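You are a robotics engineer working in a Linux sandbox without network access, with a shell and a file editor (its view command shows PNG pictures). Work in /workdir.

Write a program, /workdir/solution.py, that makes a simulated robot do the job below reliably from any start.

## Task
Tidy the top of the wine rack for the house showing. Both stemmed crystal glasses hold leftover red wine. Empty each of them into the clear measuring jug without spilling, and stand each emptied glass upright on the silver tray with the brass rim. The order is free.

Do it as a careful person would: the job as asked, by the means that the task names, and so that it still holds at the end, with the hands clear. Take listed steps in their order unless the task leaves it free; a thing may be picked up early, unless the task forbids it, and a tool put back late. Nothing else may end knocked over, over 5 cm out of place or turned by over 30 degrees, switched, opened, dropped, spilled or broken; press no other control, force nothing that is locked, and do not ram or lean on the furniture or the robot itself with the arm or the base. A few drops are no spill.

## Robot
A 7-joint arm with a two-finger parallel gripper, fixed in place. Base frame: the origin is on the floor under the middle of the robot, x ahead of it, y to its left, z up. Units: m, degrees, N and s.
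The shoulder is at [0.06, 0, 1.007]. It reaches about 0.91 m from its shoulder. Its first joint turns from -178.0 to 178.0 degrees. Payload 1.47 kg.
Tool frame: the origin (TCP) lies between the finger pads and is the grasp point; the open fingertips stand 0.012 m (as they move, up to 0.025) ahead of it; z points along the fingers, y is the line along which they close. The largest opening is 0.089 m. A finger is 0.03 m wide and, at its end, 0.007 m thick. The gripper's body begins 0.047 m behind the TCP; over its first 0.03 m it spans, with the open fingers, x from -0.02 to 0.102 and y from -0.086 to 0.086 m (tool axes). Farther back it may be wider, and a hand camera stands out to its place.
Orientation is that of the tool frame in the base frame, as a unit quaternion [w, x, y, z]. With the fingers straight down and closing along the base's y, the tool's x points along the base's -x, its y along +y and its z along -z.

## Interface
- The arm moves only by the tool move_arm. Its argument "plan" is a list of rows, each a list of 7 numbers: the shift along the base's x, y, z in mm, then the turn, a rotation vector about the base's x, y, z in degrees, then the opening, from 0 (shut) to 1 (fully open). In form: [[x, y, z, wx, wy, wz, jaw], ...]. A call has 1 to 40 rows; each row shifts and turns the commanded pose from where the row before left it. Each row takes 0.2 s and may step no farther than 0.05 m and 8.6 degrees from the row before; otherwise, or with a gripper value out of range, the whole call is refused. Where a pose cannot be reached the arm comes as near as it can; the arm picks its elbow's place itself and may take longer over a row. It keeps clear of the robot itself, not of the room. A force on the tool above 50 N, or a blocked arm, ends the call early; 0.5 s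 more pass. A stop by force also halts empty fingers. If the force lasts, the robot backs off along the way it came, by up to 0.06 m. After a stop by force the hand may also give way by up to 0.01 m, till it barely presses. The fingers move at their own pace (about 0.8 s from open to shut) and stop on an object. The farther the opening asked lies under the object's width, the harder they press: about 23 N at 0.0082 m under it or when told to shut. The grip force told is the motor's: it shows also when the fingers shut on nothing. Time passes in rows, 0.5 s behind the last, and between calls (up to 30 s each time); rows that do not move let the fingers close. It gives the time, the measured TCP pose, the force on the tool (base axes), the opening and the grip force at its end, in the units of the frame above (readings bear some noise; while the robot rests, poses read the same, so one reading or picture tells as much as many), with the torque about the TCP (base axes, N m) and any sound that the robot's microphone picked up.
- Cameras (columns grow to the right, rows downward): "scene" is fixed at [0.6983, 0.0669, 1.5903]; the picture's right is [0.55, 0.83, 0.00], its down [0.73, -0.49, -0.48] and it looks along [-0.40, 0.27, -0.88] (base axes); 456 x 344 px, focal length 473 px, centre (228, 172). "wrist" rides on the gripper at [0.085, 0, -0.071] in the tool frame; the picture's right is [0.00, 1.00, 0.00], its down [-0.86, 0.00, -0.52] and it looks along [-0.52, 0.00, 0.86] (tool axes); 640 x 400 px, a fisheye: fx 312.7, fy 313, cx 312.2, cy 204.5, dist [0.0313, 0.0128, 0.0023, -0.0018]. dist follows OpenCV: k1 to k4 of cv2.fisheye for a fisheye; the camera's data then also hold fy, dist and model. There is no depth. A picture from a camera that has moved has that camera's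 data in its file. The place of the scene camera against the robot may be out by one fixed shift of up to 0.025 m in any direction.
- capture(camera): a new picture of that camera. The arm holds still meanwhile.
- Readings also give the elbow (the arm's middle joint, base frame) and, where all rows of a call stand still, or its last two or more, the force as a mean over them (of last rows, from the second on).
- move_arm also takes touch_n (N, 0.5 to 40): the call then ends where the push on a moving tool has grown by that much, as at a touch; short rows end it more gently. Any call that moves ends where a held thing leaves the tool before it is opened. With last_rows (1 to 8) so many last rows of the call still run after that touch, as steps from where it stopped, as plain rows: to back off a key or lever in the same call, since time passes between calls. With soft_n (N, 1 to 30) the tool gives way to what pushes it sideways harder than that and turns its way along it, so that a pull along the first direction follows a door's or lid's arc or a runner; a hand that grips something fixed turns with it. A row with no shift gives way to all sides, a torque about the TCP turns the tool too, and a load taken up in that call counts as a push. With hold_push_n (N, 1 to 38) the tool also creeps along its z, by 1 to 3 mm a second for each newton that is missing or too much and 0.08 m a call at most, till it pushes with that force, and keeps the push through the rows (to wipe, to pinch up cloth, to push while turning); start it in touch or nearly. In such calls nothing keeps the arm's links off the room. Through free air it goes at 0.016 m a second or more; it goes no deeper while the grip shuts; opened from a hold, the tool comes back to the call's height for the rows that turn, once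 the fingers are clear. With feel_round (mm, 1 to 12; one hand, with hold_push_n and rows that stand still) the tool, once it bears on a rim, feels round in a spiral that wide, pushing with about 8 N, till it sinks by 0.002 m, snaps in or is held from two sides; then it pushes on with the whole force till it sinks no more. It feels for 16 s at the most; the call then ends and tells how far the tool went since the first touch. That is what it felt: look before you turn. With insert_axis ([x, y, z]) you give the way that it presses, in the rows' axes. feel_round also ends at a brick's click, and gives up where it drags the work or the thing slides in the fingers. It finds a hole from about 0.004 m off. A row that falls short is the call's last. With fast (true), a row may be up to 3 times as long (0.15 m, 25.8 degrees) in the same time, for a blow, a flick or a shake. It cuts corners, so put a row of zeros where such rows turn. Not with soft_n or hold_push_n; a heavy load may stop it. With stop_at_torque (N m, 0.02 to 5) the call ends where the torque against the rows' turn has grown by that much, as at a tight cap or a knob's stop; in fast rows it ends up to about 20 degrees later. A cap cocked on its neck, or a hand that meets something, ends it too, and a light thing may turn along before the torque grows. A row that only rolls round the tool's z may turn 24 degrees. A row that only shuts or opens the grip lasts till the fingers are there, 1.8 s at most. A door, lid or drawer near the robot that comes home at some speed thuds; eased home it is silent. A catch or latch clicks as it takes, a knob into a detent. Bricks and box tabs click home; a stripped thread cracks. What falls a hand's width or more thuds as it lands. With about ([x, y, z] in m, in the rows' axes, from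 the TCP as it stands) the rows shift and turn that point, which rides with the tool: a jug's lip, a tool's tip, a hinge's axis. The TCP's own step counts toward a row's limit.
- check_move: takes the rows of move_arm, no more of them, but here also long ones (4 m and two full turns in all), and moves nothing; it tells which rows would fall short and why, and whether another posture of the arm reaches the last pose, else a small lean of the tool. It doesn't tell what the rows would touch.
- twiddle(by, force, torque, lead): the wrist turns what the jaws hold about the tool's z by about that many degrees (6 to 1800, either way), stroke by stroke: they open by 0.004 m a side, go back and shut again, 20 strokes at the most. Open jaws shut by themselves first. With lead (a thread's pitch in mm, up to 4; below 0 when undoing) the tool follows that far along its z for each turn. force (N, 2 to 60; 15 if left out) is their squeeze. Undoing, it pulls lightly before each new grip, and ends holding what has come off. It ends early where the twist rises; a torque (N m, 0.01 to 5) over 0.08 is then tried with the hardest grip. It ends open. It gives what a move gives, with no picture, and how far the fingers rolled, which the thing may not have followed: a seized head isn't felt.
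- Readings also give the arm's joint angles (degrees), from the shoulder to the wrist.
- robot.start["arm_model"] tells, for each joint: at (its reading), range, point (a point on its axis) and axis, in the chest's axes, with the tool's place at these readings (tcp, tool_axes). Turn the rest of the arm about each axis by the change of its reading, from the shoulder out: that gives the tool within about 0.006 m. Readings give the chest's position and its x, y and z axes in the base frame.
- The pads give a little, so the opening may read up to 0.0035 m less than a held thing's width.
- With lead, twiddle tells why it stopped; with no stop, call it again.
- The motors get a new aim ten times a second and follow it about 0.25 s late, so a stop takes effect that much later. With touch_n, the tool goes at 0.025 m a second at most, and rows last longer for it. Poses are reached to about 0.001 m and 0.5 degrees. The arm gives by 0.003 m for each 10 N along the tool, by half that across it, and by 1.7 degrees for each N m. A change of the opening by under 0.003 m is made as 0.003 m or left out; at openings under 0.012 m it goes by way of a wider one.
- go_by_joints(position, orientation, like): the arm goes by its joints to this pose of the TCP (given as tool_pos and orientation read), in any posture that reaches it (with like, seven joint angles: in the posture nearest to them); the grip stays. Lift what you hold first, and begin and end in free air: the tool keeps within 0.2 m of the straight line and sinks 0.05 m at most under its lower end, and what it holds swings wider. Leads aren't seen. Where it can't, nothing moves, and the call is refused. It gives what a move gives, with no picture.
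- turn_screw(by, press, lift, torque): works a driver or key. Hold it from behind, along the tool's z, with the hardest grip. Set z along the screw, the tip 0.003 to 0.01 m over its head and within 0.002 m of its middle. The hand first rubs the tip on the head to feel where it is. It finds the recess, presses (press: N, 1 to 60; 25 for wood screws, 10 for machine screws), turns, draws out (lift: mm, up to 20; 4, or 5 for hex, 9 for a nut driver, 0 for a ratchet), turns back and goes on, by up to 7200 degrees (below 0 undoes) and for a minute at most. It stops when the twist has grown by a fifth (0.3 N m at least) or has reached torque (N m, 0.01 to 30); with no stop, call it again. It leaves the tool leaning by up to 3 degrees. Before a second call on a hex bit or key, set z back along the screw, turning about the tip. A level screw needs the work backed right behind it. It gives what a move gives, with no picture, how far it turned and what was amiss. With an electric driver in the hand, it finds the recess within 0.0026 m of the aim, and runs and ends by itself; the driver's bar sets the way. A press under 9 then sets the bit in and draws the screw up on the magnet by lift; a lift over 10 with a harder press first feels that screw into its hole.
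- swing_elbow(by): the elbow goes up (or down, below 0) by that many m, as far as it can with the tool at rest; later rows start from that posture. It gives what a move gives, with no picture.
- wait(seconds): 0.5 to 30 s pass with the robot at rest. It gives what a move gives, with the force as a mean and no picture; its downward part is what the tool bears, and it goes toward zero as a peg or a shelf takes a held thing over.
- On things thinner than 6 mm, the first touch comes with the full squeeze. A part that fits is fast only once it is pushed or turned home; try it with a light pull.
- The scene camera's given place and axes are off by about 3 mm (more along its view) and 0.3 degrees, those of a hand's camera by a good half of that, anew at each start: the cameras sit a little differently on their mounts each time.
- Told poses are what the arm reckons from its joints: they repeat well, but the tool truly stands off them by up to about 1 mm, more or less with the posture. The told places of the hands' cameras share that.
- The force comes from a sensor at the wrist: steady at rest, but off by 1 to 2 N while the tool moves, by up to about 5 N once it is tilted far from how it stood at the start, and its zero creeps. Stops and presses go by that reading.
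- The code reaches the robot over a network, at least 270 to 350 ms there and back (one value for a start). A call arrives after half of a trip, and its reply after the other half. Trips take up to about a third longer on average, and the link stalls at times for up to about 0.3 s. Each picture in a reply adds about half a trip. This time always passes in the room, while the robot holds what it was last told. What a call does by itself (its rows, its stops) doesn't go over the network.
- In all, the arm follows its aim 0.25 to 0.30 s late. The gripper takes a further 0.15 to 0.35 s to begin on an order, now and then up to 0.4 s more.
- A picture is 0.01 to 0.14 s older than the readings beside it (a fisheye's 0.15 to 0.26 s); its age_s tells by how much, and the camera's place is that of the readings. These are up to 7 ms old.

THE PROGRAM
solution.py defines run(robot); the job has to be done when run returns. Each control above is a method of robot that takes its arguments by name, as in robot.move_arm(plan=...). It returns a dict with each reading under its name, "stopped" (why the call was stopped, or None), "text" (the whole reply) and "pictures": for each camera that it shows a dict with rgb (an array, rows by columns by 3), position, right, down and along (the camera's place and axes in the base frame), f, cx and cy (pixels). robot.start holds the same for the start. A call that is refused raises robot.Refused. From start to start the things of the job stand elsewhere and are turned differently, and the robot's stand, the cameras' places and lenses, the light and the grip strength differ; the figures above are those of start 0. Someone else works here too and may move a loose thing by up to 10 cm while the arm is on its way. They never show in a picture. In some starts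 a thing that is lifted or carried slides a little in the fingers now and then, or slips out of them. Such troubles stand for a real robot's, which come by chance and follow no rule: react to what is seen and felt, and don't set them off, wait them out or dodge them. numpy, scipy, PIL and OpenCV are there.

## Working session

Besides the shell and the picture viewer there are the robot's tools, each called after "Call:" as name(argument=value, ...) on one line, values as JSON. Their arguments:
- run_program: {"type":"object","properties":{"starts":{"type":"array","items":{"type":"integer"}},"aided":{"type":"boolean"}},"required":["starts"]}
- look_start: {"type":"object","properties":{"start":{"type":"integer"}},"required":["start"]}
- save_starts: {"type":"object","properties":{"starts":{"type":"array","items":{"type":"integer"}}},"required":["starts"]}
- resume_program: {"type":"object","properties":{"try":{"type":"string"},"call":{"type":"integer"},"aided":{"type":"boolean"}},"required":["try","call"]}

Start 0 reads:
t: 0.0
tool_pos: [0.312, 0.221, 1.1722]
orientation: [-0.001, 0.0, 1.0, -0.001]
ft_force: [0.0, 0.0, 0.0]
wrist_torque: [0.0, 0.0, 0.0]
width: 0.0887
grasp_force: 0.0
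joint angles: [44.7, -23.7, -2.4, 106.0, -1.0, 97.8, -137.6]
elbow: [0.0121, -0.051, 1.2961]
chest position: [0.0, 0.0002, 1.0069]
chest axes: [[1.0, 0.0, 0.0], [0.0, 1.0, 0.0], [0.0, 0.0, 1.0]]
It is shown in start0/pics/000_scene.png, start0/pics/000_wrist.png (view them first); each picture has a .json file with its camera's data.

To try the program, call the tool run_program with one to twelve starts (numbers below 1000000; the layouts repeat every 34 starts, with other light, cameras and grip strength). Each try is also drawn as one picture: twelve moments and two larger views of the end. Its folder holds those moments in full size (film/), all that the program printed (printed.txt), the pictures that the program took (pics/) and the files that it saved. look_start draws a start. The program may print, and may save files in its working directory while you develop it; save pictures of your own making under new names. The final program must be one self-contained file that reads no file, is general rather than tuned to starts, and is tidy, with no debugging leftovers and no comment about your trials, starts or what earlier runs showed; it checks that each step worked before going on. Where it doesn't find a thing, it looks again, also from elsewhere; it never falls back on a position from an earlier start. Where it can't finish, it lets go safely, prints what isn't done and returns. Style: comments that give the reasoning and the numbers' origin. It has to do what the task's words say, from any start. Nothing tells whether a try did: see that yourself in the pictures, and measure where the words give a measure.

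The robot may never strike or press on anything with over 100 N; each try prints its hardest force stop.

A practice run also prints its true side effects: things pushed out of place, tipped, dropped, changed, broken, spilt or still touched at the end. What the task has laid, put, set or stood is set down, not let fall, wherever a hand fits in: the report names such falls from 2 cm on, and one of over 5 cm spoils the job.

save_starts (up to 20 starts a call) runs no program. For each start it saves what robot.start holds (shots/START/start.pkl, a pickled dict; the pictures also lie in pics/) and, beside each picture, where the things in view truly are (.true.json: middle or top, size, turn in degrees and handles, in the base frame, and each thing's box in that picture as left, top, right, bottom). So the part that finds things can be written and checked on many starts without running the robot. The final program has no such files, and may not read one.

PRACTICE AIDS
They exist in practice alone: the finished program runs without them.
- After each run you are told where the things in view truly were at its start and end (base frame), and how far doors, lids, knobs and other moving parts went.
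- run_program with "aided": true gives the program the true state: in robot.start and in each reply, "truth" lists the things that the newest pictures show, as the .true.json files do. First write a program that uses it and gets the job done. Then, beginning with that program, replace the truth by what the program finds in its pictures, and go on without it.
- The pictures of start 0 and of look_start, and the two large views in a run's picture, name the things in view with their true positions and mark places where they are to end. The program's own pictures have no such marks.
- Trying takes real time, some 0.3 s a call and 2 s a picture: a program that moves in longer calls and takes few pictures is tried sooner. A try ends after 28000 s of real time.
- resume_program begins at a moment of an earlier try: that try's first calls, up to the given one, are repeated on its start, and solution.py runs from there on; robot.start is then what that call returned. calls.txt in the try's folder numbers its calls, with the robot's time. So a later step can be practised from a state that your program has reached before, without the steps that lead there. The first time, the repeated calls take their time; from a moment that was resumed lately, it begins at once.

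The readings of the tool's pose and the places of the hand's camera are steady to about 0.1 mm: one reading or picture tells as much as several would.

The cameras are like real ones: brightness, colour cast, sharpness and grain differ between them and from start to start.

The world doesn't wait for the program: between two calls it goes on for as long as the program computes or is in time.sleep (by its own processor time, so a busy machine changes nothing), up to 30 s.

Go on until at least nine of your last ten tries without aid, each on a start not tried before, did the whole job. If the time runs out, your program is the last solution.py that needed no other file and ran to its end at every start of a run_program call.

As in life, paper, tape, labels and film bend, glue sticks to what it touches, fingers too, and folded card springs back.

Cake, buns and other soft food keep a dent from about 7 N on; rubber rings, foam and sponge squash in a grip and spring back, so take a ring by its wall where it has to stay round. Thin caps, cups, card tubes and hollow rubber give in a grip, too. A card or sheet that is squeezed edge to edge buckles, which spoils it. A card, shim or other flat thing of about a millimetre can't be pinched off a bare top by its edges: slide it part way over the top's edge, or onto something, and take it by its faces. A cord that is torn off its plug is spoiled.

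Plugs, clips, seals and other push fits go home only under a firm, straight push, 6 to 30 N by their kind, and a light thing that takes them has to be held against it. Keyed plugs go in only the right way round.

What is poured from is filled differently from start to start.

```bash
cd /workdir; ls -laR . | head -50; for f in start0/pics/*.json; do echo $f; cat $f; echo; done; nproc; free -g; python3 -c "import cv2, scipy, numpy; print(cv2.__version__, scipy.__version__, numpy.__version__)"; pip list 2>/dev/null
```

```text
.:
total 16
drwxr-xr-x  4 agent agent 4096 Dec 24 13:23 .
drwxr-xr-x 22 root  root  4096 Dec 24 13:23 ..
drwxr-xr-x  2 agent agent 4096 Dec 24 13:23 pics
drwxr-xr-x  3 agent agent 4096 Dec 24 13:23 start0

./pics:
total 8
drwxr-xr-x 2 agent agent 4096 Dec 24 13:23 .
drwxr-xr-x 4 agent agent 4096 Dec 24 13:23 ..

./start0:
total 12
drwxr-xr-x 3 agent agent 4096 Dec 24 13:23 .
drwxr-xr-x 4 agent agent 4096 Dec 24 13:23 ..
drwxr-xr-x 2 agent agent 4096 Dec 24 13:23 pics

./start0/pics:
total 556
drwxr-xr-x 2 agent agent   4096 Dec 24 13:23 .
drwxr-xr-x 3 agent agent   4096 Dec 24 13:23 ..
-rw-r--r-- 1 agent agent    196 Jan  1  1970 000_scene.json
-rw-r--r-- 1 agent agent 243203 Jan  1  1970 000_scene.png
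-rw-r--r-- 1 agent agent    269 Jan  1  1970 000_wrist.json
-rw-r--r-- 1 agent agent 303268 Jan  1  1970 000_wrist.png
start0/pics/000_scene.json
{"position": [0.6983, 0.0669, 1.5903], "right": [0.5532, 0.833, 0.0], "down": [0.7307, -0.4853, -0.4803], "along": [-0.4001, 0.2657, -0.8771], "f": 472.6, "cx": 228.0, "cy": 172.0, "age_s": 0.106}
start0/pics/000_wrist.json
{"position": [0.2276, 0.2205, 1.2424], "right": [0.0015, 1.0, -0.0025], "down": [0.8567, 0.0, 0.5158], "along": [0.5158, -0.0029, -0.8567], "f": 312.7, "cx": 312.2, "cy": 204.5, "fy": 313.0, "dist": [0.0313, 0.0128, 0.0023, -0.0018], "model": "fisheye", "age_s": 0.202}
2
               total        used        free      shared  buff/cache   available
Mem:               3           0           3           0           0           3
Swap:              0           0           0
4.12.0 1.16.1 2.3.5
```

View /workdir/start0/pics/000_scene.png

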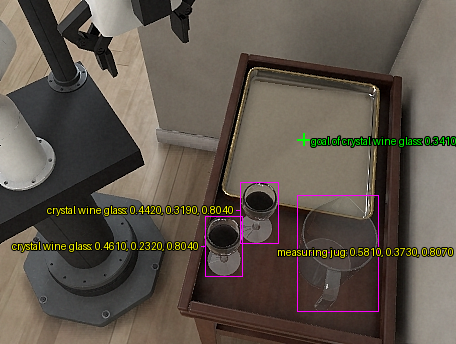

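View /workdir/start0/pics/000_wrist.png

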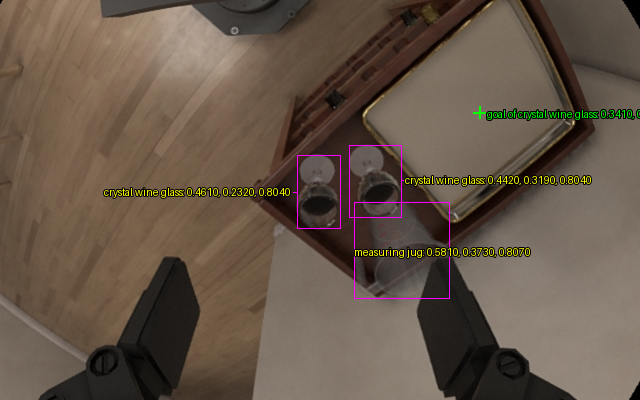

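Call:
save_starts(starts=[0,1,2,3,4,5,6,7,8,9,10,11,12,13,14,15,16,17,18,19])

```text
shots/0: start.pkl, pics/000_scene.true.json, pics/000_wrist.true.json
shots/1: start.pkl, pics/000_scene.true.json, pics/000_wrist.true.json
shots/2: start.pkl, pics/000_scene.true.json, pics/000_wrist.true.json
shots/3: start.pkl, pics/000_scene.true.json, pics/000_wrist.true.json
shots/4: start.pkl, pics/000_scene.true.json, pics/000_wrist.true.json
shots/5: start.pkl, pics/000_scene.true.json, pics/000_wrist.true.json
shots/6: start.pkl, pics/000_scene.true.json, pics/000_wrist.true.json
shots/7: start.pkl, pics/000_scene.true.json, pics/000_wrist.true.json
shots/8: start.pkl, pics/000_scene.true.json, pics/000_wrist.true.json
shots/9: start.pkl, pics/000_scene.true.json, pics/000_wrist.true.json
shots/10: start.pkl, pics/000_scene.true.json, pics/000_wrist.true.json
shots/11: start.pkl, pics/000_scene.true.json, pics/000_wrist.true.json
shots/12: start.pkl, pics/000_scene.true.json, pics/000_wrist.true.json
shots/13: start.pkl, pics/000_scene.true.json, pics/000_wrist.true.json
shots/14: start.pkl, pics/000_scene.true.json, pics/000_wrist.true.json
shots/15: start.pkl, pics/000_scene.true.json, pics/000_wrist.true.json
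shots/16: start.pkl, pics/000_scene.true.json, pics/000_wrist.true.json
shots/17: start.pkl, pics/000_scene.true.json, pics/000_wrist.true.json
shots/18: start.pkl, pics/000_scene.true.json, pics/000_wrist.true.json
shots/19: start.pkl, pics/000_scene.true.json, pics/000_wrist.true.json
```

```bash
cd /workdir; ls -R shots | head -30; cat shots/0/pics/*.true.json; python3 -c "
import pickle
d=pickle.load(open('shots/0/start.pkl','rb'))
for k,v in d.items():
    if k!='pictures': print(k,v)
for k,v in d['pictures'].items():
    print(k,{a:(b if a!='rgb' else b.shape) for a,b in v.items()})
"; python3 -m pip list 2>/dev/null; which gcc g++ cc; python3 --version
```

```text
shots:
0
1
10
11
12
13
14
15
16
17
18
19
2
3
4
5
6
7
8
9

shots/0:
pics
start.pkl

shots/0/pics:
000_scene.json
000_scene.png
000_scene.true.json
{"time_s": 0.0, "things": [{"name": "crystal wine glass", "centre": [0.461, 0.232, 0.804], "size": [0.062, 0.062, 0.138], "yaw": 135.0, "tilt": 0, "foot_top_z": [0.735, 0.873], "box": [205, 216, 242, 276]}, {"name": "measuring jug", "centre": [0.581, 0.373, 0.807], "size": [0.173, 0.12, 0.145], "yaw": -47.0, "tilt": 0, "foot_top_z": [0.735, 0.88], "handles": [[0.635, 0.314, 0.815]], "box": [297, 195, 378, 311]}, {"name": "brass-rimmed tray", "top": [0.341, 0.515, 0.74], "size": [0.3, 0.26], "yaw": 135.0}, {"name": "crystal wine glass", "centre": [0.442, 0.319, 0.804], "size": [0.062, 0.062, 0.138], "yaw": 152.0, "tilt": 0, "foot_top_z": [0.735, 0.873], "box": [240, 182, 278, 243]}]}{"time_s": 0.0, "things": [{"name": "crystal wine glass", "centre": [0.461, 0.232, 0.804], "size": [0.062, 0.062, 0.138], "yaw": 135.0, "tilt": 0, "foot_top_z": [0.735, 0.873], "box": [297, 155, 340, 228]}, {"name": "measuring jug", "centre": [0.581, 0.373, 0.807], "size": [0.173,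 0.12, 0.145], "yaw": -47.0, "tilt": 0, "foot_top_z": [0.735, 0.88], "handles": [[0.635, 0.314, 0.815]], "box": [354, 202, 449, 298]}, {"name": "brass-rimmed tray", "top": [0.341, 0.515, 0.74], "size": [0.3, 0.26], "yaw": 135.0}, {"name": "crystal wine glass", "centre": [0.442, 0.319, 0.804], "size": [0.062, 0.062, 0.138], "yaw": 152.0, "tilt": 0, "foot_top_z": [0.735, 0.873], "box": [349, 145, 401, 217]}]}stopped None
text t: 0.0
tool_pos: [0.312, 0.221, 1.1722]
orientation: [-0.001, 0.0, 1.0, -0.001]
ft_force: [0.0, 0.0, 0.0]
wrist_torque: [0.0, 0.0, 0.0]
width: 0.0887
grasp_force: 0.0
joint angles: [44.7, -23.7, -2.4, 106.0, -1.0, 97.8, -137.6]
elbow: [0.0121, -0.051, 1.2961]
chest position: [0.0, 0.0002, 1.0069]
chest axes: [[1.0, 0.0, 0.0], [0.0, 1.0, 0.0], [0.0, 0.0, 1.0]]
t 0.0
tool_pos [0.312, 0.221, 1.1722]
orientation [-0.001, 0.0, 1.0, -0.001]
ft_force [0.0, 0.0, 0.0]
wrist_torque [0.0, 0.0, 0.0]
width 0.0887
grasp_force 0.0
joint angles [44.7, -23.7, -2.4, 106.0, -1.0, 97.8, -137.6]
elbow [0.0121, -0.051, 1.2961]
chest position [0.0, 0.0002, 1.0069]
chest axes [[1.0, 0.0, 0.0], [0.0, 1.0, 0.0], [0.0, 0.0, 1.0]]
arm_model {'at': [44.7, -23.7, -2.41, 105.97, -1.01, 97.8, -137.63], 'range': [[-175.0, 175.0], [-116.0, 118.0], [-175.0, 175.0], [-3.0, 181.0], [-175.0, 175.0], [-95.0, 178.0], [-175.0, 175.0]], 'point': [[0.06, 0.0, 0.0], [0.06, 0.0, 0.0], [-0.0237, -0.0828, 0.2683], [0.012, -0.0506, 0.2894], [0.256, 0.1701, 0.4121], [0.256, 0.1701, 0.4121], [0.3121, 0.2212, 0.315]], 'axis': [[0.0, 0.0, 1.0], [-0.7034, 0.7108, 0.0], [-0.2857, -0.2827, 0.9157], [-0.6754, 0.7372, 0.0169], [0.7322, 0.6677, 0.1341], [-0.6738, 0.7389, -0.0005], [-0.0009, -0.0015, -1.0]], 'slides': [False, False, False, False, False, False, False], 'tcp': [0.3119, 0.2209, 0.1652], 'tool_axes':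 [[-1.0, 0.0002, 0.0009], [0.0002, 1.0, -0.0015], [-0.0009, -0.0015, -1.0]]}
scene {'position': array([0.6983, 0.0669, 1.5903]), 'right': array([0.5532, 0.833 , 0.    ]), 'down': array([ 0.7307, -0.4853, -0.4803]), 'along': array([-0.4001,  0.2657, -0.8771]), 'f': 472.6, 'cx': 228.0, 'cy': 172.0, 'age_s': 0.106, 'rgb': (344, 456, 3)}
wrist {'position': array([0.2276, 0.2205, 1.2424]), 'right': array([ 0.0015,  1.    , -0.0025]), 'down': array([0.8567, 0.    , 0.5158]), 'along': array([ 0.5158, -0.0029, -0.8567]), 'f': 312.7, 'cx': 312.2, 'cy': 204.5, 'fy': 313.0, 'dist': array([ 0.0313,  0.0128,  0.0023, -0.0018]), 'model': 'fisheye', 'age_s': 0.202, 'rgb': (400, 640, 3)}
Python 3.13.15which: no gcc in (/usr/local/sbin:/usr/local/bin:/usr/sbin:/usr/bin:/sbin:/bin)
which: no g++ in (/usr/local/sbin:/usr/local/bin:/usr/sbin:/usr/bin:/sbin:/bin)
which: no cc in (/usr/local/sbin:/usr/local/bin:/usr/sbin:/usr/bin:/sbin:/bin)
```

Call:
save_starts(starts=[20,21,22,23,24,25,26,27,28,29,30,31,32,33,34,35,36,37,38,39])

```text
shots/20: start.pkl, pics/000_scene.true.json, pics/000_wrist.true.json
shots/21: start.pkl, pics/000_scene.true.json, pics/000_wrist.true.json
shots/22: start.pkl, pics/000_scene.true.json, pics/000_wrist.true.json
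shots/23: start.pkl, pics/000_scene.true.json, pics/000_wrist.true.json
shots/24: start.pkl, pics/000_scene.true.json, pics/000_wrist.true.json
shots/25: start.pkl, pics/000_scene.true.json, pics/000_wrist.true.json
shots/26: start.pkl, pics/000_scene.true.json, pics/000_wrist.true.json
shots/27: start.pkl, pics/000_scene.true.json, pics/000_wrist.true.json
shots/28: start.pkl, pics/000_scene.true.json, pics/000_wrist.true.json
shots/29: start.pkl, pics/000_scene.true.json, pics/000_wrist.true.json
shots/30: start.pkl, pics/000_scene.true.json, pics/000_wrist.true.json
shots/31: start.pkl, pics/000_scene.true.json, pics/000_wrist.true.json
shots/32: start.pkl, pics/000_scene.true.json, pics/000_wrist.true.json
shots/33: start.pkl, pics/000_scene.true.json, pics/000_wrist.true.json
shots/34: start.pkl, pics/000_scene.true.json, pics/000_wrist.true.json
shots/35: start.pkl, pics/000_scene.true.json, pics/000_wrist.true.json
shots/36: start.pkl, pics/000_scene.true.json, pics/000_wrist.true.json
shots/37: start.pkl, pics/000_scene.true.json, pics/000_wrist.true.json
shots/38: start.pkl, pics/000_scene.true.json, pics/000_wrist.true.json
shots/39: start.pkl, pics/000_scene.true.json, pics/000_wrist.true.json
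```

```bash
cd /workdir; cat > show.py <<'E'
import pickle, json, numpy as np, cv2, sys
for s in range(40):
    d=pickle.load(open(f'shots/{s}/start.pkl','rb'))
    t={}
    T=json.load(open(f'shots/{s}/pics/000_scene.true.json'))['things']
    W=json.load(open(f'shots/{s}/pics/000_wrist.true.json'))['things']
    print('==',s,d['tool_pos'],d['orientation'],d['chest position'],'cam',d['pictures']['scene']['position'],d['pictures']['scene']['f'],d['pictures']['scene']['rgb'].shape,len(T),len(W))
    for x in T:
        print('   ',x['name'],x.get('centre',x.get('top')),x['size'],x['yaw'],x.get('foot_top_z'))
E
python3 show.py
```

```text
== 0 [0.312, 0.221, 1.1722] [-0.001, 0.0, 1.0, -0.001] [0.0, 0.0002, 1.0069] cam [0.6983 0.0669 1.5903] 472.6 (344, 456, 3) 4 4
    crystal wine glass [0.461, 0.232, 0.804] [0.062, 0.062, 0.138] 135.0 [0.735, 0.873]
    measuring jug [0.581, 0.373, 0.807] [0.173, 0.12, 0.145] -47.0 [0.735, 0.88]
    brass-rimmed tray [0.341, 0.515, 0.74] [0.3, 0.26] 135.0 None
    crystal wine glass [0.442, 0.319, 0.804] [0.062, 0.062, 0.138] 152.0 [0.735, 0.873]
== 1 [0.2932, 0.1292, 1.203] [0.0, 0.0, 1.0, 0.0] [0.0, -0.0002, 1.0069] cam [0.4501 0.4568 1.727 ] 464.1 (344, 456, 3) 4 4
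    crystal wine glass [0.516, 0.153, 0.804] [0.062, 0.062, 0.138] 135.0 [0.735, 0.873]
    measuring jug [0.57, 0.314, 0.807] [0.173, 0.12, 0.145] -135.0 [0.735, 0.88]
    brass-rimmed tray [0.337, 0.448, 0.74] [0.3, 0.26] 135.0 None
    crystal wine glass [0.438, 0.252, 0.804] [0.062, 0.062, 0.138] 152.0 [0.735, 0.873]
== 2 [0.388, -0.0563, 1.1662] [0.001, 0.0, 1.0, 0.0] [-0.0, -0.0001, 1.0069] cam [ 0.7253 -0.1153  1.5778] 472.6 (344, 456, 3) 4 4
    crystal wine glass [0.47, 0.152, 0.804] [0.062, 0.062, 0.138] 135.0 [0.735, 0.873]
    measuring jug [0.584, 0.301, 0.807] [0.173, 0.12, 0.145] -135.0 [0.735, 0.88]
    brass-rimmed tray [0.35, 0.435, 0.74] [0.3, 0.26] 135.0 None
    crystal wine glass [0.451, 0.239, 0.804] [0.062, 0.062, 0.138] 152.0 [0.735, 0.873]
== 3 [0.3896, -0.0397, 1.2596] [-0.001, -0.001, 1.0, 0.001] [0.0001, 0.0001, 1.0071] cam [ 0.7881 -0.1146  1.6603] 452.6 (344, 456, 3) 4 4
    crystal wine glass [0.57, 0.194, 0.804] [0.062, 0.062, 0.138] 135.0 [0.735, 0.873]
    measuring jug [0.683, 0.343, 0.807] [0.173, 0.12, 0.145] -135.0 [0.735, 0.88]
    brass-rimmed tray [0.441, 0.499, 0.74] [0.3, 0.26] -46.0 None
    crystal wine glass [0.551, 0.281, 0.804] [0.062, 0.062, 0.138] 152.0 [0.735, 0.873]
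== 4 [0.4064, -0.0519, 1.22] [0.0, -0.001, 1.0, 0.001] [0.0001, -0.0002, 1.0071] cam [ 0.8276 -0.0464  1.6421] 472.6 (344, 456, 3) 4 4
    crystal wine glass [0.564, 0.129, 0.804] [0.062, 0.062, 0.138] 135.0 [0.735, 0.873]
    measuring jug [0.678, 0.277, 0.807] [0.173, 0.12, 0.145] -135.0 [0.735, 0.88]
    brass-rimmed tray [0.444, 0.412, 0.74] [0.3, 0.26] 135.0 None
    crystal wine glass [0.545, 0.216, 0.804] [0.062, 0.062, 0.138] 152.0 [0.735, 0.873]
== 5 [0.4451, 0.0487, 1.1625] [0.0, 0.0, 1.0, 0.0] [0.0, -0.0002, 1.0071] cam [ 0.8144 -0.1232  1.5357] 472.6 (344, 456, 3) 4 4
    crystal wine glass [0.53, 0.093, 0.804] [0.062, 0.062, 0.138] 135.0 [0.735, 0.873]
    measuring jug [0.667, 0.248, 0.807] [0.173, 0.12, 0.145] -145.0 [0.735, 0.88]
    brass-rimmed tray [0.409, 0.375, 0.74] [0.3, 0.26] 135.0 None
    crystal wine glass [0.511, 0.18, 0.804] [0.062, 0.062, 0.138] 152.0 [0.735, 0.873]
== 6 [0.2955, 0.1246, 1.1838] [0.0, 0.0, 1.0, 0.0] [-0.0, -0.0002, 1.007] cam [ 0.5731 -0.2303  1.5177] 472.6 (344, 456, 3) 4 4
    crystal wine glass [0.497, 0.125, 0.804] [0.062, 0.062, 0.138] 135.0 [0.735, 0.873]
    measuring jug [0.611, 0.274, 0.807] [0.173, 0.12, 0.145] -135.0 [0.735, 0.88]
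    brass-rimmed tray [0.377, 0.408, 0.74] [0.3, 0.26] 135.0 None
    crystal wine glass [0.478, 0.212, 0.804] [0.062, 0.062, 0.138] 152.0 [0.735, 0.873]
== 7 [0.3787, 0.0473, 1.234] [0.0, 0.0, 1.0, 0.0] [0.0001, -0.0, 1.0071] cam [0.7294 0.036  1.6897] 472.6 (344, 456, 3) 4 4
    crystal wine glass [0.53, 0.234, 0.804] [0.062, 0.062, 0.138] 135.0 [0.735, 0.873]
    measuring jug [0.627, 0.414, 0.807] [0.173, 0.12, 0.145] 17.0 [0.735, 0.88]
    brass-rimmed tray [0.374, 0.548, 0.74] [0.3, 0.26] -44.0 None
    crystal wine glass [0.48, 0.327, 0.804] [0.062, 0.062, 0.138] -29.0 [0.735, 0.873]
== 8 [0.3889, 0.2885, 1.1716] [0.0, 0.0, 1.0, -0.001] [0.0001, 0.0, 1.0069] cam [0.6181 0.1236 1.6968] 472.6 (344, 456, 3) 4 4
    crystal wine glass [0.567, 0.126, 0.804] [0.062, 0.062, 0.138] 135.0 [0.735, 0.873]
    measuring jug [0.681, 0.275, 0.807] [0.173, 0.12, 0.145] -135.0 [0.735, 0.88]
    brass-rimmed tray [0.447, 0.409, 0.74] [0.3, 0.26] 135.0 None
    crystal wine glass [0.548, 0.213, 0.804] [0.062, 0.062, 0.138] 152.0 [0.735, 0.873]
== 9 [0.3855, -0.0702, 1.2403] [0.0, 0.0, 1.0, 0.0] [0.0001, -0.0001, 1.0069] cam [0.9033 0.0067 1.6624] 430.7 (344, 456, 3) 4 4
    crystal wine glass [0.568, 0.196, 0.804] [0.062, 0.062, 0.138] 135.0 [0.735, 0.873]
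    measuring jug [0.672, 0.361, 0.807] [0.173, 0.12, 0.145] -65.0 [0.735, 0.88]
    brass-rimmed tray [0.422, 0.523, 0.74] [0.3, 0.26] 130.0 None
    crystal wine glass [0.549, 0.283, 0.804] [0.062, 0.062, 0.138] 152.0 [0.735, 0.873]
== 10 [0.2531, 0.3787, 1.1867] [0.0, 0.0, 1.0, 0.0] [0.0, -0.0, 1.007] cam [0.5934 0.2509 1.7538] 344.7 (344, 456, 3) 4 4
    crystal wine glass [0.566, 0.22, 0.804] [0.062, 0.062, 0.138] -32.0 [0.735, 0.873]
    measuring jug [0.647, 0.349, 0.807] [0.173, 0.12, 0.145] -71.0 [0.735, 0.88]
    brass-rimmed tray [0.404, 0.489, 0.74] [0.3, 0.26] 135.0 None
    crystal wine glass [0.449, 0.233, 0.804] [0.062, 0.062, 0.138] -131.0 [0.735, 0.873]
== 11 [0.2929, 0.1301, 1.2069] [0.0, 0.0, 1.0, 0.0] [-0.0001, 0.0002, 1.0071] cam [0.4876 0.2873 1.7484] 334.6 (344, 456, 3) 4 4
    crystal wine glass [0.499, 0.194, 0.804] [0.062, 0.062, 0.138] 135.0 [0.735, 0.873]
    measuring jug [0.612, 0.343, 0.807] [0.173, 0.12, 0.145] -135.0 [0.735, 0.88]
    brass-rimmed tray [0.378, 0.477, 0.74] [0.3, 0.26] 135.0 None
    crystal wine glass [0.479, 0.281, 0.804] [0.062, 0.062, 0.138] 152.0 [0.735, 0.873]
== 12 [0.2764, 0.2974, 1.2433] [-0.001, 0.0, 1.0, -0.001] [0.0001, 0.0, 1.0069] cam [0.4708 0.4265 1.7652] 472.6 (344, 456, 3) 4 4
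    crystal wine glass [0.523, 0.174, 0.804] [0.062, 0.062, 0.138] 7.0 [0.735, 0.873]
    measuring jug [0.604, 0.292, 0.807] [0.173, 0.12, 0.145] 130.0 [0.735, 0.88]
    brass-rimmed tray [0.362, 0.447, 0.74] [0.3, 0.26] 135.0 None
    crystal wine glass [0.463, 0.251, 0.804] [0.062, 0.062, 0.138] 152.0 [0.735, 0.873]
== 13 [0.1713, 0.4301, 1.1921] [0.0, 0.0, 1.0, 0.0] [-0.0001, -0.0, 1.007] cam [0.4457 0.0716 1.7804] 419.7 (344, 456, 3) 4 4
    crystal wine glass [0.525, 0.164, 0.804] [0.062, 0.062, 0.138] 62.0 [0.735, 0.873]
    measuring jug [0.62, 0.292, 0.807] [0.173, 0.12, 0.145] -116.0 [0.735, 0.88]
    brass-rimmed tray [0.335, 0.45, 0.74] [0.3, 0.26] 135.0 None
    crystal wine glass [0.436, 0.254, 0.804] [0.062, 0.062, 0.138] 152.0 [0.735, 0.873]
== 14 [0.359, 0.2923, 1.2128] [0.0, -0.001, 1.0, 0.0] [0.0001, 0.0002, 1.0072] cam [ 0.4709 -0.1412  1.5601] 472.6 (344, 456, 3) 4 4
    crystal wine glass [0.424, 0.191, 0.804] [0.062, 0.062, 0.138] -65.0 [0.735, 0.873]
    measuring jug [0.528, 0.357, 0.807] [0.173, 0.12, 0.145] -135.0 [0.735, 0.88]
    brass-rimmed tray [0.294, 0.491, 0.74] [0.3, 0.26] 135.0 None
    crystal wine glass [0.395, 0.295, 0.804] [0.062, 0.062, 0.138] 152.0 [0.735, 0.873]
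== 15 [0.2773, 0.2774, 1.2448] [0.0, 0.0, 1.0, 0.0] [-0.0, -0.0001, 1.0071] cam [ 0.795  -0.0639  1.6114] 384.5 (344, 456, 3) 4 4
    crystal wine glass [0.573, 0.119, 0.804] [0.062, 0.062, 0.138] 135.0 [0.735, 0.873]
    measuring jug [0.687, 0.268, 0.807] [0.173, 0.12, 0.145] -135.0 [0.735, 0.88]
    brass-rimmed tray [0.453, 0.402, 0.74] [0.3, 0.26] 135.0 None
    crystal wine glass [0.554, 0.206, 0.804] [0.062, 0.062, 0.138] 152.0 [0.735, 0.873]
== 16 [0.2166, 0.3962, 1.1939] [0.0, 0.0, 1.0, 0.0] [0.0, 0.0001, 1.0069] cam [ 0.5305 -0.1926  1.5778] 430.1 (344, 456, 3) 4 4
    crystal wine glass [0.527, 0.146, 0.804] [0.062, 0.062, 0.138] 44.0 [0.735, 0.873]
    measuring jug [0.612, 0.298, 0.807] [0.173, 0.12, 0.145] -30.0 [0.735, 0.88]
    brass-rimmed tray [0.33, 0.455, 0.74] [0.3, 0.26] 135.0 None
    crystal wine glass [0.431, 0.26, 0.804] [0.062, 0.062, 0.138] 152.0 [0.735, 0.873]
== 17 [0.1925, 0.3406, 1.2108] [0.0, 0.001, 1.0, 0.0] [-0.0, -0.0002, 1.007] cam [0.7462 0.013  1.6106] 406.5 (344, 456, 3) 4 4
    crystal wine glass [0.525, 0.216, 0.804] [0.062, 0.062, 0.138] -26.0 [0.735, 0.873]
    measuring jug [0.576, 0.374, 0.807] [0.173, 0.12, 0.145] 132.0 [0.735, 0.88]
    brass-rimmed tray [0.334, 0.522, 0.74] [0.3, 0.26] 135.0 None
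    crystal wine glass [0.435, 0.326, 0.804] [0.062, 0.062, 0.138] 152.0 [0.735, 0.873]
== 18 [0.3063, 0.2442, 1.2415] [0.0, 0.0, 1.0, 0.0] [-0.0001, 0.0001, 1.0069] cam [0.8699 0.09   1.5404] 401.2 (344, 456, 3) 4 4
    crystal wine glass [0.544, 0.235, 0.804] [0.062, 0.062, 0.138] -173.0 [0.735, 0.873]
    measuring jug [0.602, 0.39, 0.807] [0.173, 0.12, 0.145] -135.0 [0.735, 0.88]
    brass-rimmed tray [0.368, 0.524, 0.74] [0.3, 0.26] 135.0 None
    crystal wine glass [0.47, 0.328, 0.804] [0.062, 0.062, 0.138] 152.0 [0.735, 0.873]
== 19 [0.3688, -0.0733, 1.2361] [0.0, 0.0, 1.0, 0.0] [-0.0001, -0.0001, 1.007] cam [0.6614 0.1135 1.7741] 443.9 (344, 456, 3) 4 4
    crystal wine glass [0.491, 0.132, 0.804] [0.062, 0.062, 0.138] 135.0 [0.735, 0.873]
    measuring jug [0.604, 0.28, 0.807] [0.173, 0.12, 0.145] -135.0 [0.735, 0.88]
    brass-rimmed tray [0.371, 0.414, 0.74] [0.3, 0.26] 135.0 None
    crystal wine glass [0.472, 0.218, 0.804] [0.062, 0.062, 0.138] 152.0 [0.735, 0.873]
== 20 [0.2099, 0.3391, 1.1679] [0.0, 0.0, 1.0, 0.0] [-0.0, -0.0, 1.0072] cam [0.7915 0.1381 1.583 ] 341.6 (344, 456, 3) 4 4
    crystal wine glass [0.505, 0.188, 0.804] [0.062, 0.062, 0.138] 135.0 [0.735, 0.873]
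    measuring jug [0.618, 0.337, 0.807] [0.173, 0.12, 0.145] -135.0 [0.735, 0.88]
    brass-rimmed tray [0.385, 0.471, 0.74] [0.3, 0.26] 135.0 None
    crystal wine glass [0.486, 0.275, 0.804] [0.062, 0.062, 0.138] 152.0 [0.735, 0.873]
== 21 [0.3042, 0.1002, 1.2553] [0.0, 0.0, 1.0, 0.0] [0.0, 0.0, 1.007] cam [0.4845 0.2705 1.8058] 472.6 (344, 456, 3) 4 4
    crystal wine glass [0.626, 0.241, 0.804] [0.062, 0.062, 0.138] -163.0 [0.735, 0.873]
    measuring jug [0.675, 0.392, 0.807] [0.173, 0.12, 0.145] -135.0 [0.735, 0.88]
    brass-rimmed tray [0.441, 0.526, 0.74] [0.3, 0.26] 135.0 None
    crystal wine glass [0.542, 0.33, 0.804] [0.062, 0.062, 0.138] 152.0 [0.735, 0.873]
== 22 [0.3068, 0.0936, 1.194] [0.001, 0.0, 1.0, 0.0] [-0.0001, 0.0001, 1.0069] cam [0.8273 0.0266 1.5571] 472.6 (344, 456, 3) 4 4
    crystal wine glass [0.568, 0.221, 0.804] [0.062, 0.062, 0.138] -134.0 [0.735, 0.873]
    measuring jug [0.661, 0.379, 0.807] [0.173, 0.12, 0.145] -135.0 [0.735, 0.88]
    brass-rimmed tray [0.428, 0.513, 0.74] [0.3, 0.26] 135.0 None
    crystal wine glass [0.529, 0.317, 0.804] [0.062, 0.062, 0.138] 152.0 [0.735, 0.873]
== 23 [0.1824, 0.3469, 1.2084] [0.001, 0.0, 1.0, 0.001] [-0.0, 0.0, 1.007] cam [0.423  0.1551 1.7262] 465.0 (344, 456, 3) 4 4
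    crystal wine glass [0.553, 0.168, 0.804] [0.062, 0.062, 0.138] -105.0 [0.735, 0.873]
    measuring jug [0.639, 0.316, 0.807] [0.173, 0.12, 0.145] -135.0 [0.735, 0.88]
    brass-rimmed tray [0.405, 0.45, 0.74] [0.3, 0.26] 135.0 None
    crystal wine glass [0.506, 0.255, 0.804] [0.062, 0.062, 0.138] 152.0 [0.735, 0.873]
== 24 [0.4652, 0.0613, 1.1863] [0.0, 0.0, 1.0, 0.0] [-0.0, -0.0, 1.0068] cam [ 0.8476 -0.1171  1.8909] 472.6 (344, 456, 3) 4 4
    crystal wine glass [0.494, 0.187, 0.804] [0.062, 0.062, 0.138] -178.0 [0.735, 0.873]
    measuring jug [0.572, 0.348, 0.807] [0.173, 0.12, 0.145] 127.0 [0.735, 0.88]
    brass-rimmed tray [0.304, 0.481, 0.74] [0.3, 0.26] 135.0 None
    crystal wine glass [0.405, 0.285, 0.804] [0.062, 0.062, 0.138] 152.0 [0.735, 0.873]
== 25 [0.4218, 0.0619, 1.2286] [0.0, 0.001, 1.0, 0.0] [-0.0, 0.0002, 1.0069] cam [0.4601 0.4145 1.7667] 472.6 (344, 456, 3) 4 4
    crystal wine glass [0.598, 0.183, 0.804] [0.062, 0.062, 0.138] 107.0 [0.735, 0.873]
    measuring jug [0.673, 0.32, 0.807] [0.173, 0.12, 0.145] -135.0 [0.735, 0.88]
    brass-rimmed tray [0.44, 0.454, 0.74] [0.3, 0.26] 135.0 None
    crystal wine glass [0.541, 0.258, 0.804] [0.062, 0.062, 0.138] 152.0 [0.735, 0.873]
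== 26 [0.4022, 0.229, 1.1961] [0.0, 0.0, 1.0, 0.0] [-0.0, -0.0002, 1.0069] cam [0.7213 0.0804 2.0217] 472.6 (344, 456, 3) 4 4
    crystal wine glass [0.531, 0.244, 0.804] [0.062, 0.062, 0.138] 56.0 [0.735, 0.873]
    measuring jug [0.641, 0.358, 0.807] [0.173, 0.12, 0.145] -135.0 [0.735, 0.88]
    brass-rimmed tray [0.371, 0.556, 0.74] [0.3, 0.26] 135.0 None
    crystal wine glass [0.467, 0.322, 0.804] [0.062, 0.062, 0.138] -45.0 [0.735, 0.873]
== 27 [0.3045, 0.0998, 1.2243] [0.0, 0.0, 1.0, 0.0] [-0.0, -0.0001, 1.0071] cam [ 0.456  -0.1364  1.5839] 472.6 (344, 456, 3) 4 4
    crystal wine glass [0.498, 0.202, 0.804] [0.062, 0.062, 0.138] 147.0 [0.735, 0.873]
    measuring jug [0.599, 0.387, 0.807] [0.173, 0.12, 0.145] -135.0 [0.735, 0.88]
    brass-rimmed tray [0.366, 0.521, 0.74] [0.3, 0.26] 135.0 None
    crystal wine glass [0.467, 0.325, 0.804] [0.062, 0.062, 0.138] 152.0 [0.735, 0.873]
== 28 [0.1901, 0.4218, 1.1729] [0.0, 0.001, 1.0, -0.001] [-0.0, 0.0, 1.0072] cam [0.814  0.0516 1.5867] 335.7 (344, 456, 3) 4 4
    crystal wine glass [0.597, 0.174, 0.804] [0.062, 0.062, 0.138] -175.0 [0.735, 0.873]
    measuring jug [0.669, 0.316, 0.807] [0.173, 0.12, 0.145] -135.0 [0.735, 0.88]
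    brass-rimmed tray [0.436, 0.45, 0.74] [0.3, 0.26] 135.0 None
    crystal wine glass [0.537, 0.254, 0.804] [0.062, 0.062, 0.138] 152.0 [0.735, 0.873]
== 29 [0.0898, 0.3814, 1.2334] [0.0, 0.001, 1.0, 0.002] [0.0, 0.0001, 1.0069] cam [ 0.5632 -0.1032  1.671 ] 426.3 (344, 456, 3) 4 4
    crystal wine glass [0.59, 0.204, 0.804] [0.062, 0.062, 0.138] 66.0 [0.735, 0.873]
    measuring jug [0.682, 0.365, 0.807] [0.173, 0.12, 0.145] -140.0 [0.735, 0.88]
    brass-rimmed tray [0.402, 0.525, 0.74] [0.3, 0.26] 135.0 None
    crystal wine glass [0.503, 0.329, 0.804] [0.062, 0.062, 0.138] 152.0 [0.735, 0.873]
== 30 [0.3161, -0.054, 1.1876] [0.0, 0.0, 1.0, 0.0] [-0.0002, -0.0001, 1.007] cam [0.6233 0.3354 1.7657] 311.5 (344, 456, 3) 4 4
    crystal wine glass [0.55, 0.159, 0.804] [0.062, 0.062, 0.138] 137.0 [0.735, 0.873]
    measuring jug [0.645, 0.31, 0.807] [0.173, 0.12, 0.145] -135.0 [0.735, 0.88]
    brass-rimmed tray [0.412, 0.444, 0.74] [0.3, 0.26] 135.0 None
    crystal wine glass [0.513, 0.248, 0.804] [0.062, 0.062, 0.138] 152.0 [0.735, 0.873]
== 31 [0.3913, -0.0202, 1.2368] [0.0, -0.001, 1.0, 0.0] [0.0, 0.0, 1.007] cam [0.8174 0.0223 1.6611] 472.6 (344, 456, 3) 4 4
    crystal wine glass [0.537, 0.156, 0.804] [0.062, 0.062, 0.138] 135.0 [0.735, 0.873]
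    measuring jug [0.65, 0.305, 0.807] [0.173, 0.12, 0.145] -135.0 [0.735, 0.88]
    brass-rimmed tray [0.416, 0.439, 0.74] [0.3, 0.26] 135.0 None
    crystal wine glass [0.518, 0.243, 0.804] [0.062, 0.062, 0.138] 152.0 [0.735, 0.873]
== 32 [0.2925, 0.3587, 1.2168] [0.0, -0.001, 1.0, 0.001] [0.0, 0.0, 1.007] cam [0.7598 0.0167 1.6165] 378.6 (344, 456, 3) 4 4
    crystal wine glass [0.537, 0.156, 0.804] [0.062, 0.062, 0.138] 135.0 [0.735, 0.873]
    measuring jug [0.65, 0.305, 0.807] [0.173, 0.12, 0.145] -135.0 [0.735, 0.88]
    brass-rimmed tray [0.416, 0.439, 0.74] [0.3, 0.26] 135.0 None
    crystal wine glass [0.518, 0.243, 0.804] [0.062, 0.062, 0.138] 152.0 [0.735, 0.873]
== 33 [0.3675, 0.0417, 1.2512] [0.0, 0.0, 1.0, 0.0] [-0.0002, -0.0001, 1.0071] cam [0.8189 0.0417 1.6237] 455.0 (344, 456, 3) 4 4
    crystal wine glass [0.537, 0.156, 0.804] [0.062, 0.062, 0.138] 135.0 [0.735, 0.873]
    measuring jug [0.65, 0.305, 0.807] [0.173, 0.12, 0.145] -135.0 [0.735, 0.88]
    brass-rimmed tray [0.416, 0.439, 0.74] [0.3, 0.26] 135.0 None
    crystal wine glass [0.518, 0.243, 0.804] [0.062, 0.062, 0.138] 152.0 [0.735, 0.873]
== 34 [0.2934, 0.2795, 1.2019] [0.0, 0.0, 1.0, 0.0] [0.0, -0.0, 1.0072] cam [ 0.5545 -0.0729  1.5955] 472.6 (344, 456, 3) 4 4
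    crystal wine glass [0.461, 0.232, 0.804] [0.062, 0.062, 0.138] 135.0 [0.735, 0.873]
    measuring jug [0.581, 0.373, 0.807] [0.173, 0.12, 0.145] -47.0 [0.735, 0.88]
    brass-rimmed tray [0.341, 0.515, 0.74] [0.3, 0.26] 135.0 None
    crystal wine glass [0.442, 0.319, 0.804] [0.062, 0.062, 0.138] 152.0 [0.735, 0.873]
== 35 [0.2212, 0.3091, 1.1646] [0.001, -0.001, 1.0, 0.001] [-0.0001, -0.0001, 1.0072] cam [0.7786 0.0025 1.5045] 401.5 (344, 456, 3) 4 4
    crystal wine glass [0.516, 0.153, 0.804] [0.062, 0.062, 0.138] 135.0 [0.735, 0.873]
    measuring jug [0.57, 0.314, 0.807] [0.173, 0.12, 0.145] -135.0 [0.735, 0.88]
    brass-rimmed tray [0.337, 0.448, 0.74] [0.3, 0.26] 135.0 None
    crystal wine glass [0.438, 0.252, 0.804] [0.062, 0.062, 0.138] 152.0 [0.735, 0.873]
== 36 [0.2595, 0.3834, 1.2194] [0.0, 0.001, 1.0, 0.001] [0.0001, 0.0, 1.0071] cam [0.7357 0.0389 1.6058] 361.7 (344, 456, 3) 4 4
    crystal wine glass [0.47, 0.152, 0.804] [0.062, 0.062, 0.138] 135.0 [0.735, 0.873]
    measuring jug [0.584, 0.301, 0.807] [0.173, 0.12, 0.145] -135.0 [0.735, 0.88]
    brass-rimmed tray [0.35, 0.435, 0.74] [0.3, 0.26] 135.0 None
    crystal wine glass [0.451, 0.239, 0.804] [0.062, 0.062, 0.138] 152.0 [0.735, 0.873]
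== 37 [0.1491, 0.3254, 1.1552] [0.0, 0.0, 1.0, 0.0] [-0.0, 0.0001, 1.0071] cam [0.876 0.083 1.538] 332.3 (344, 456, 3) 4 4
    crystal wine glass [0.57, 0.194, 0.804] [0.062, 0.062, 0.138] 135.0 [0.735, 0.873]
    measuring jug [0.683, 0.343, 0.807] [0.173, 0.12, 0.145] -135.0 [0.735, 0.88]
    brass-rimmed tray [0.441, 0.499, 0.74] [0.3, 0.26] -46.0 None
    crystal wine glass [0.551, 0.281, 0.804] [0.062, 0.062, 0.138] 152.0 [0.735, 0.873]
== 38 [0.3993, -0.0765, 1.2109] [0.0, 0.0, 1.0, 0.0] [0.0, -0.0, 1.0069] cam [ 0.7688 -0.0765  1.6679] 472.6 (344, 456, 3) 4 4
    crystal wine glass [0.564, 0.129, 0.804] [0.062, 0.062, 0.138] 135.0 [0.735, 0.873]
    measuring jug [0.678, 0.277, 0.807] [0.173, 0.12, 0.145] -135.0 [0.735, 0.88]
    brass-rimmed tray [0.444, 0.412, 0.74] [0.3, 0.26] 135.0 None
    crystal wine glass [0.545, 0.216, 0.804] [0.062, 0.062, 0.138] 152.0 [0.735, 0.873]
== 39 [0.2992, 0.1142, 1.1997] [-0.001, 0.0, 1.0, 0.0] [-0.0001, 0.0001, 1.007] cam [ 0.7756 -0.0973  1.5988] 472.6 (344, 456, 3) 4 4
    crystal wine glass [0.53, 0.093, 0.804] [0.062, 0.062, 0.138] 135.0 [0.735, 0.873]
    measuring jug [0.667, 0.248, 0.807] [0.173, 0.12, 0.145] -145.0 [0.735, 0.88]
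    brass-rimmed tray [0.409, 0.375, 0.74] [0.3, 0.26] 135.0 None
    crystal wine glass [0.511, 0.18, 0.804] [0.062, 0.062, 0.138] 152.0 [0.735, 0.873]
```

```bash
cd /workdir; mkdir -p v; cat > mont.py <<'E'
import pickle, numpy as np, cv2, sys
def mont(ims,cols):
    h,w=ims[0].shape[:2]
    rows=(len(ims)+cols-1)//cols
    M=np.zeros((rows*h,cols*w,3),np.uint8)
    for i,im in enumerate(ims):
        M[i//cols*h:(i//cols+1)*h,i%cols*w:(i%cols+1)*w]=im
    return M
if __name__=='__main__':
  for k,rng in enumerate([range(0,12),range(12,24),range(24,36)]):
    for cam,cols in (('scene',4),('wrist',3)):
        ims=[]
        for s in rng:
            d=pickle.load(open(f'shots/{s}/start.pkl','rb'))
            im=d['pictures'][cam]['rgb'][:,:,::-1].copy()
            cv2.putText(im,str(s),(5,20),0,0.7,(0,255,255),2)
            ims.append(im)
        cv2.imwrite(f'v/m_{cam}{k}.png',mont(ims,cols))
E
python3 mont.py
```

```text
(no output)
```

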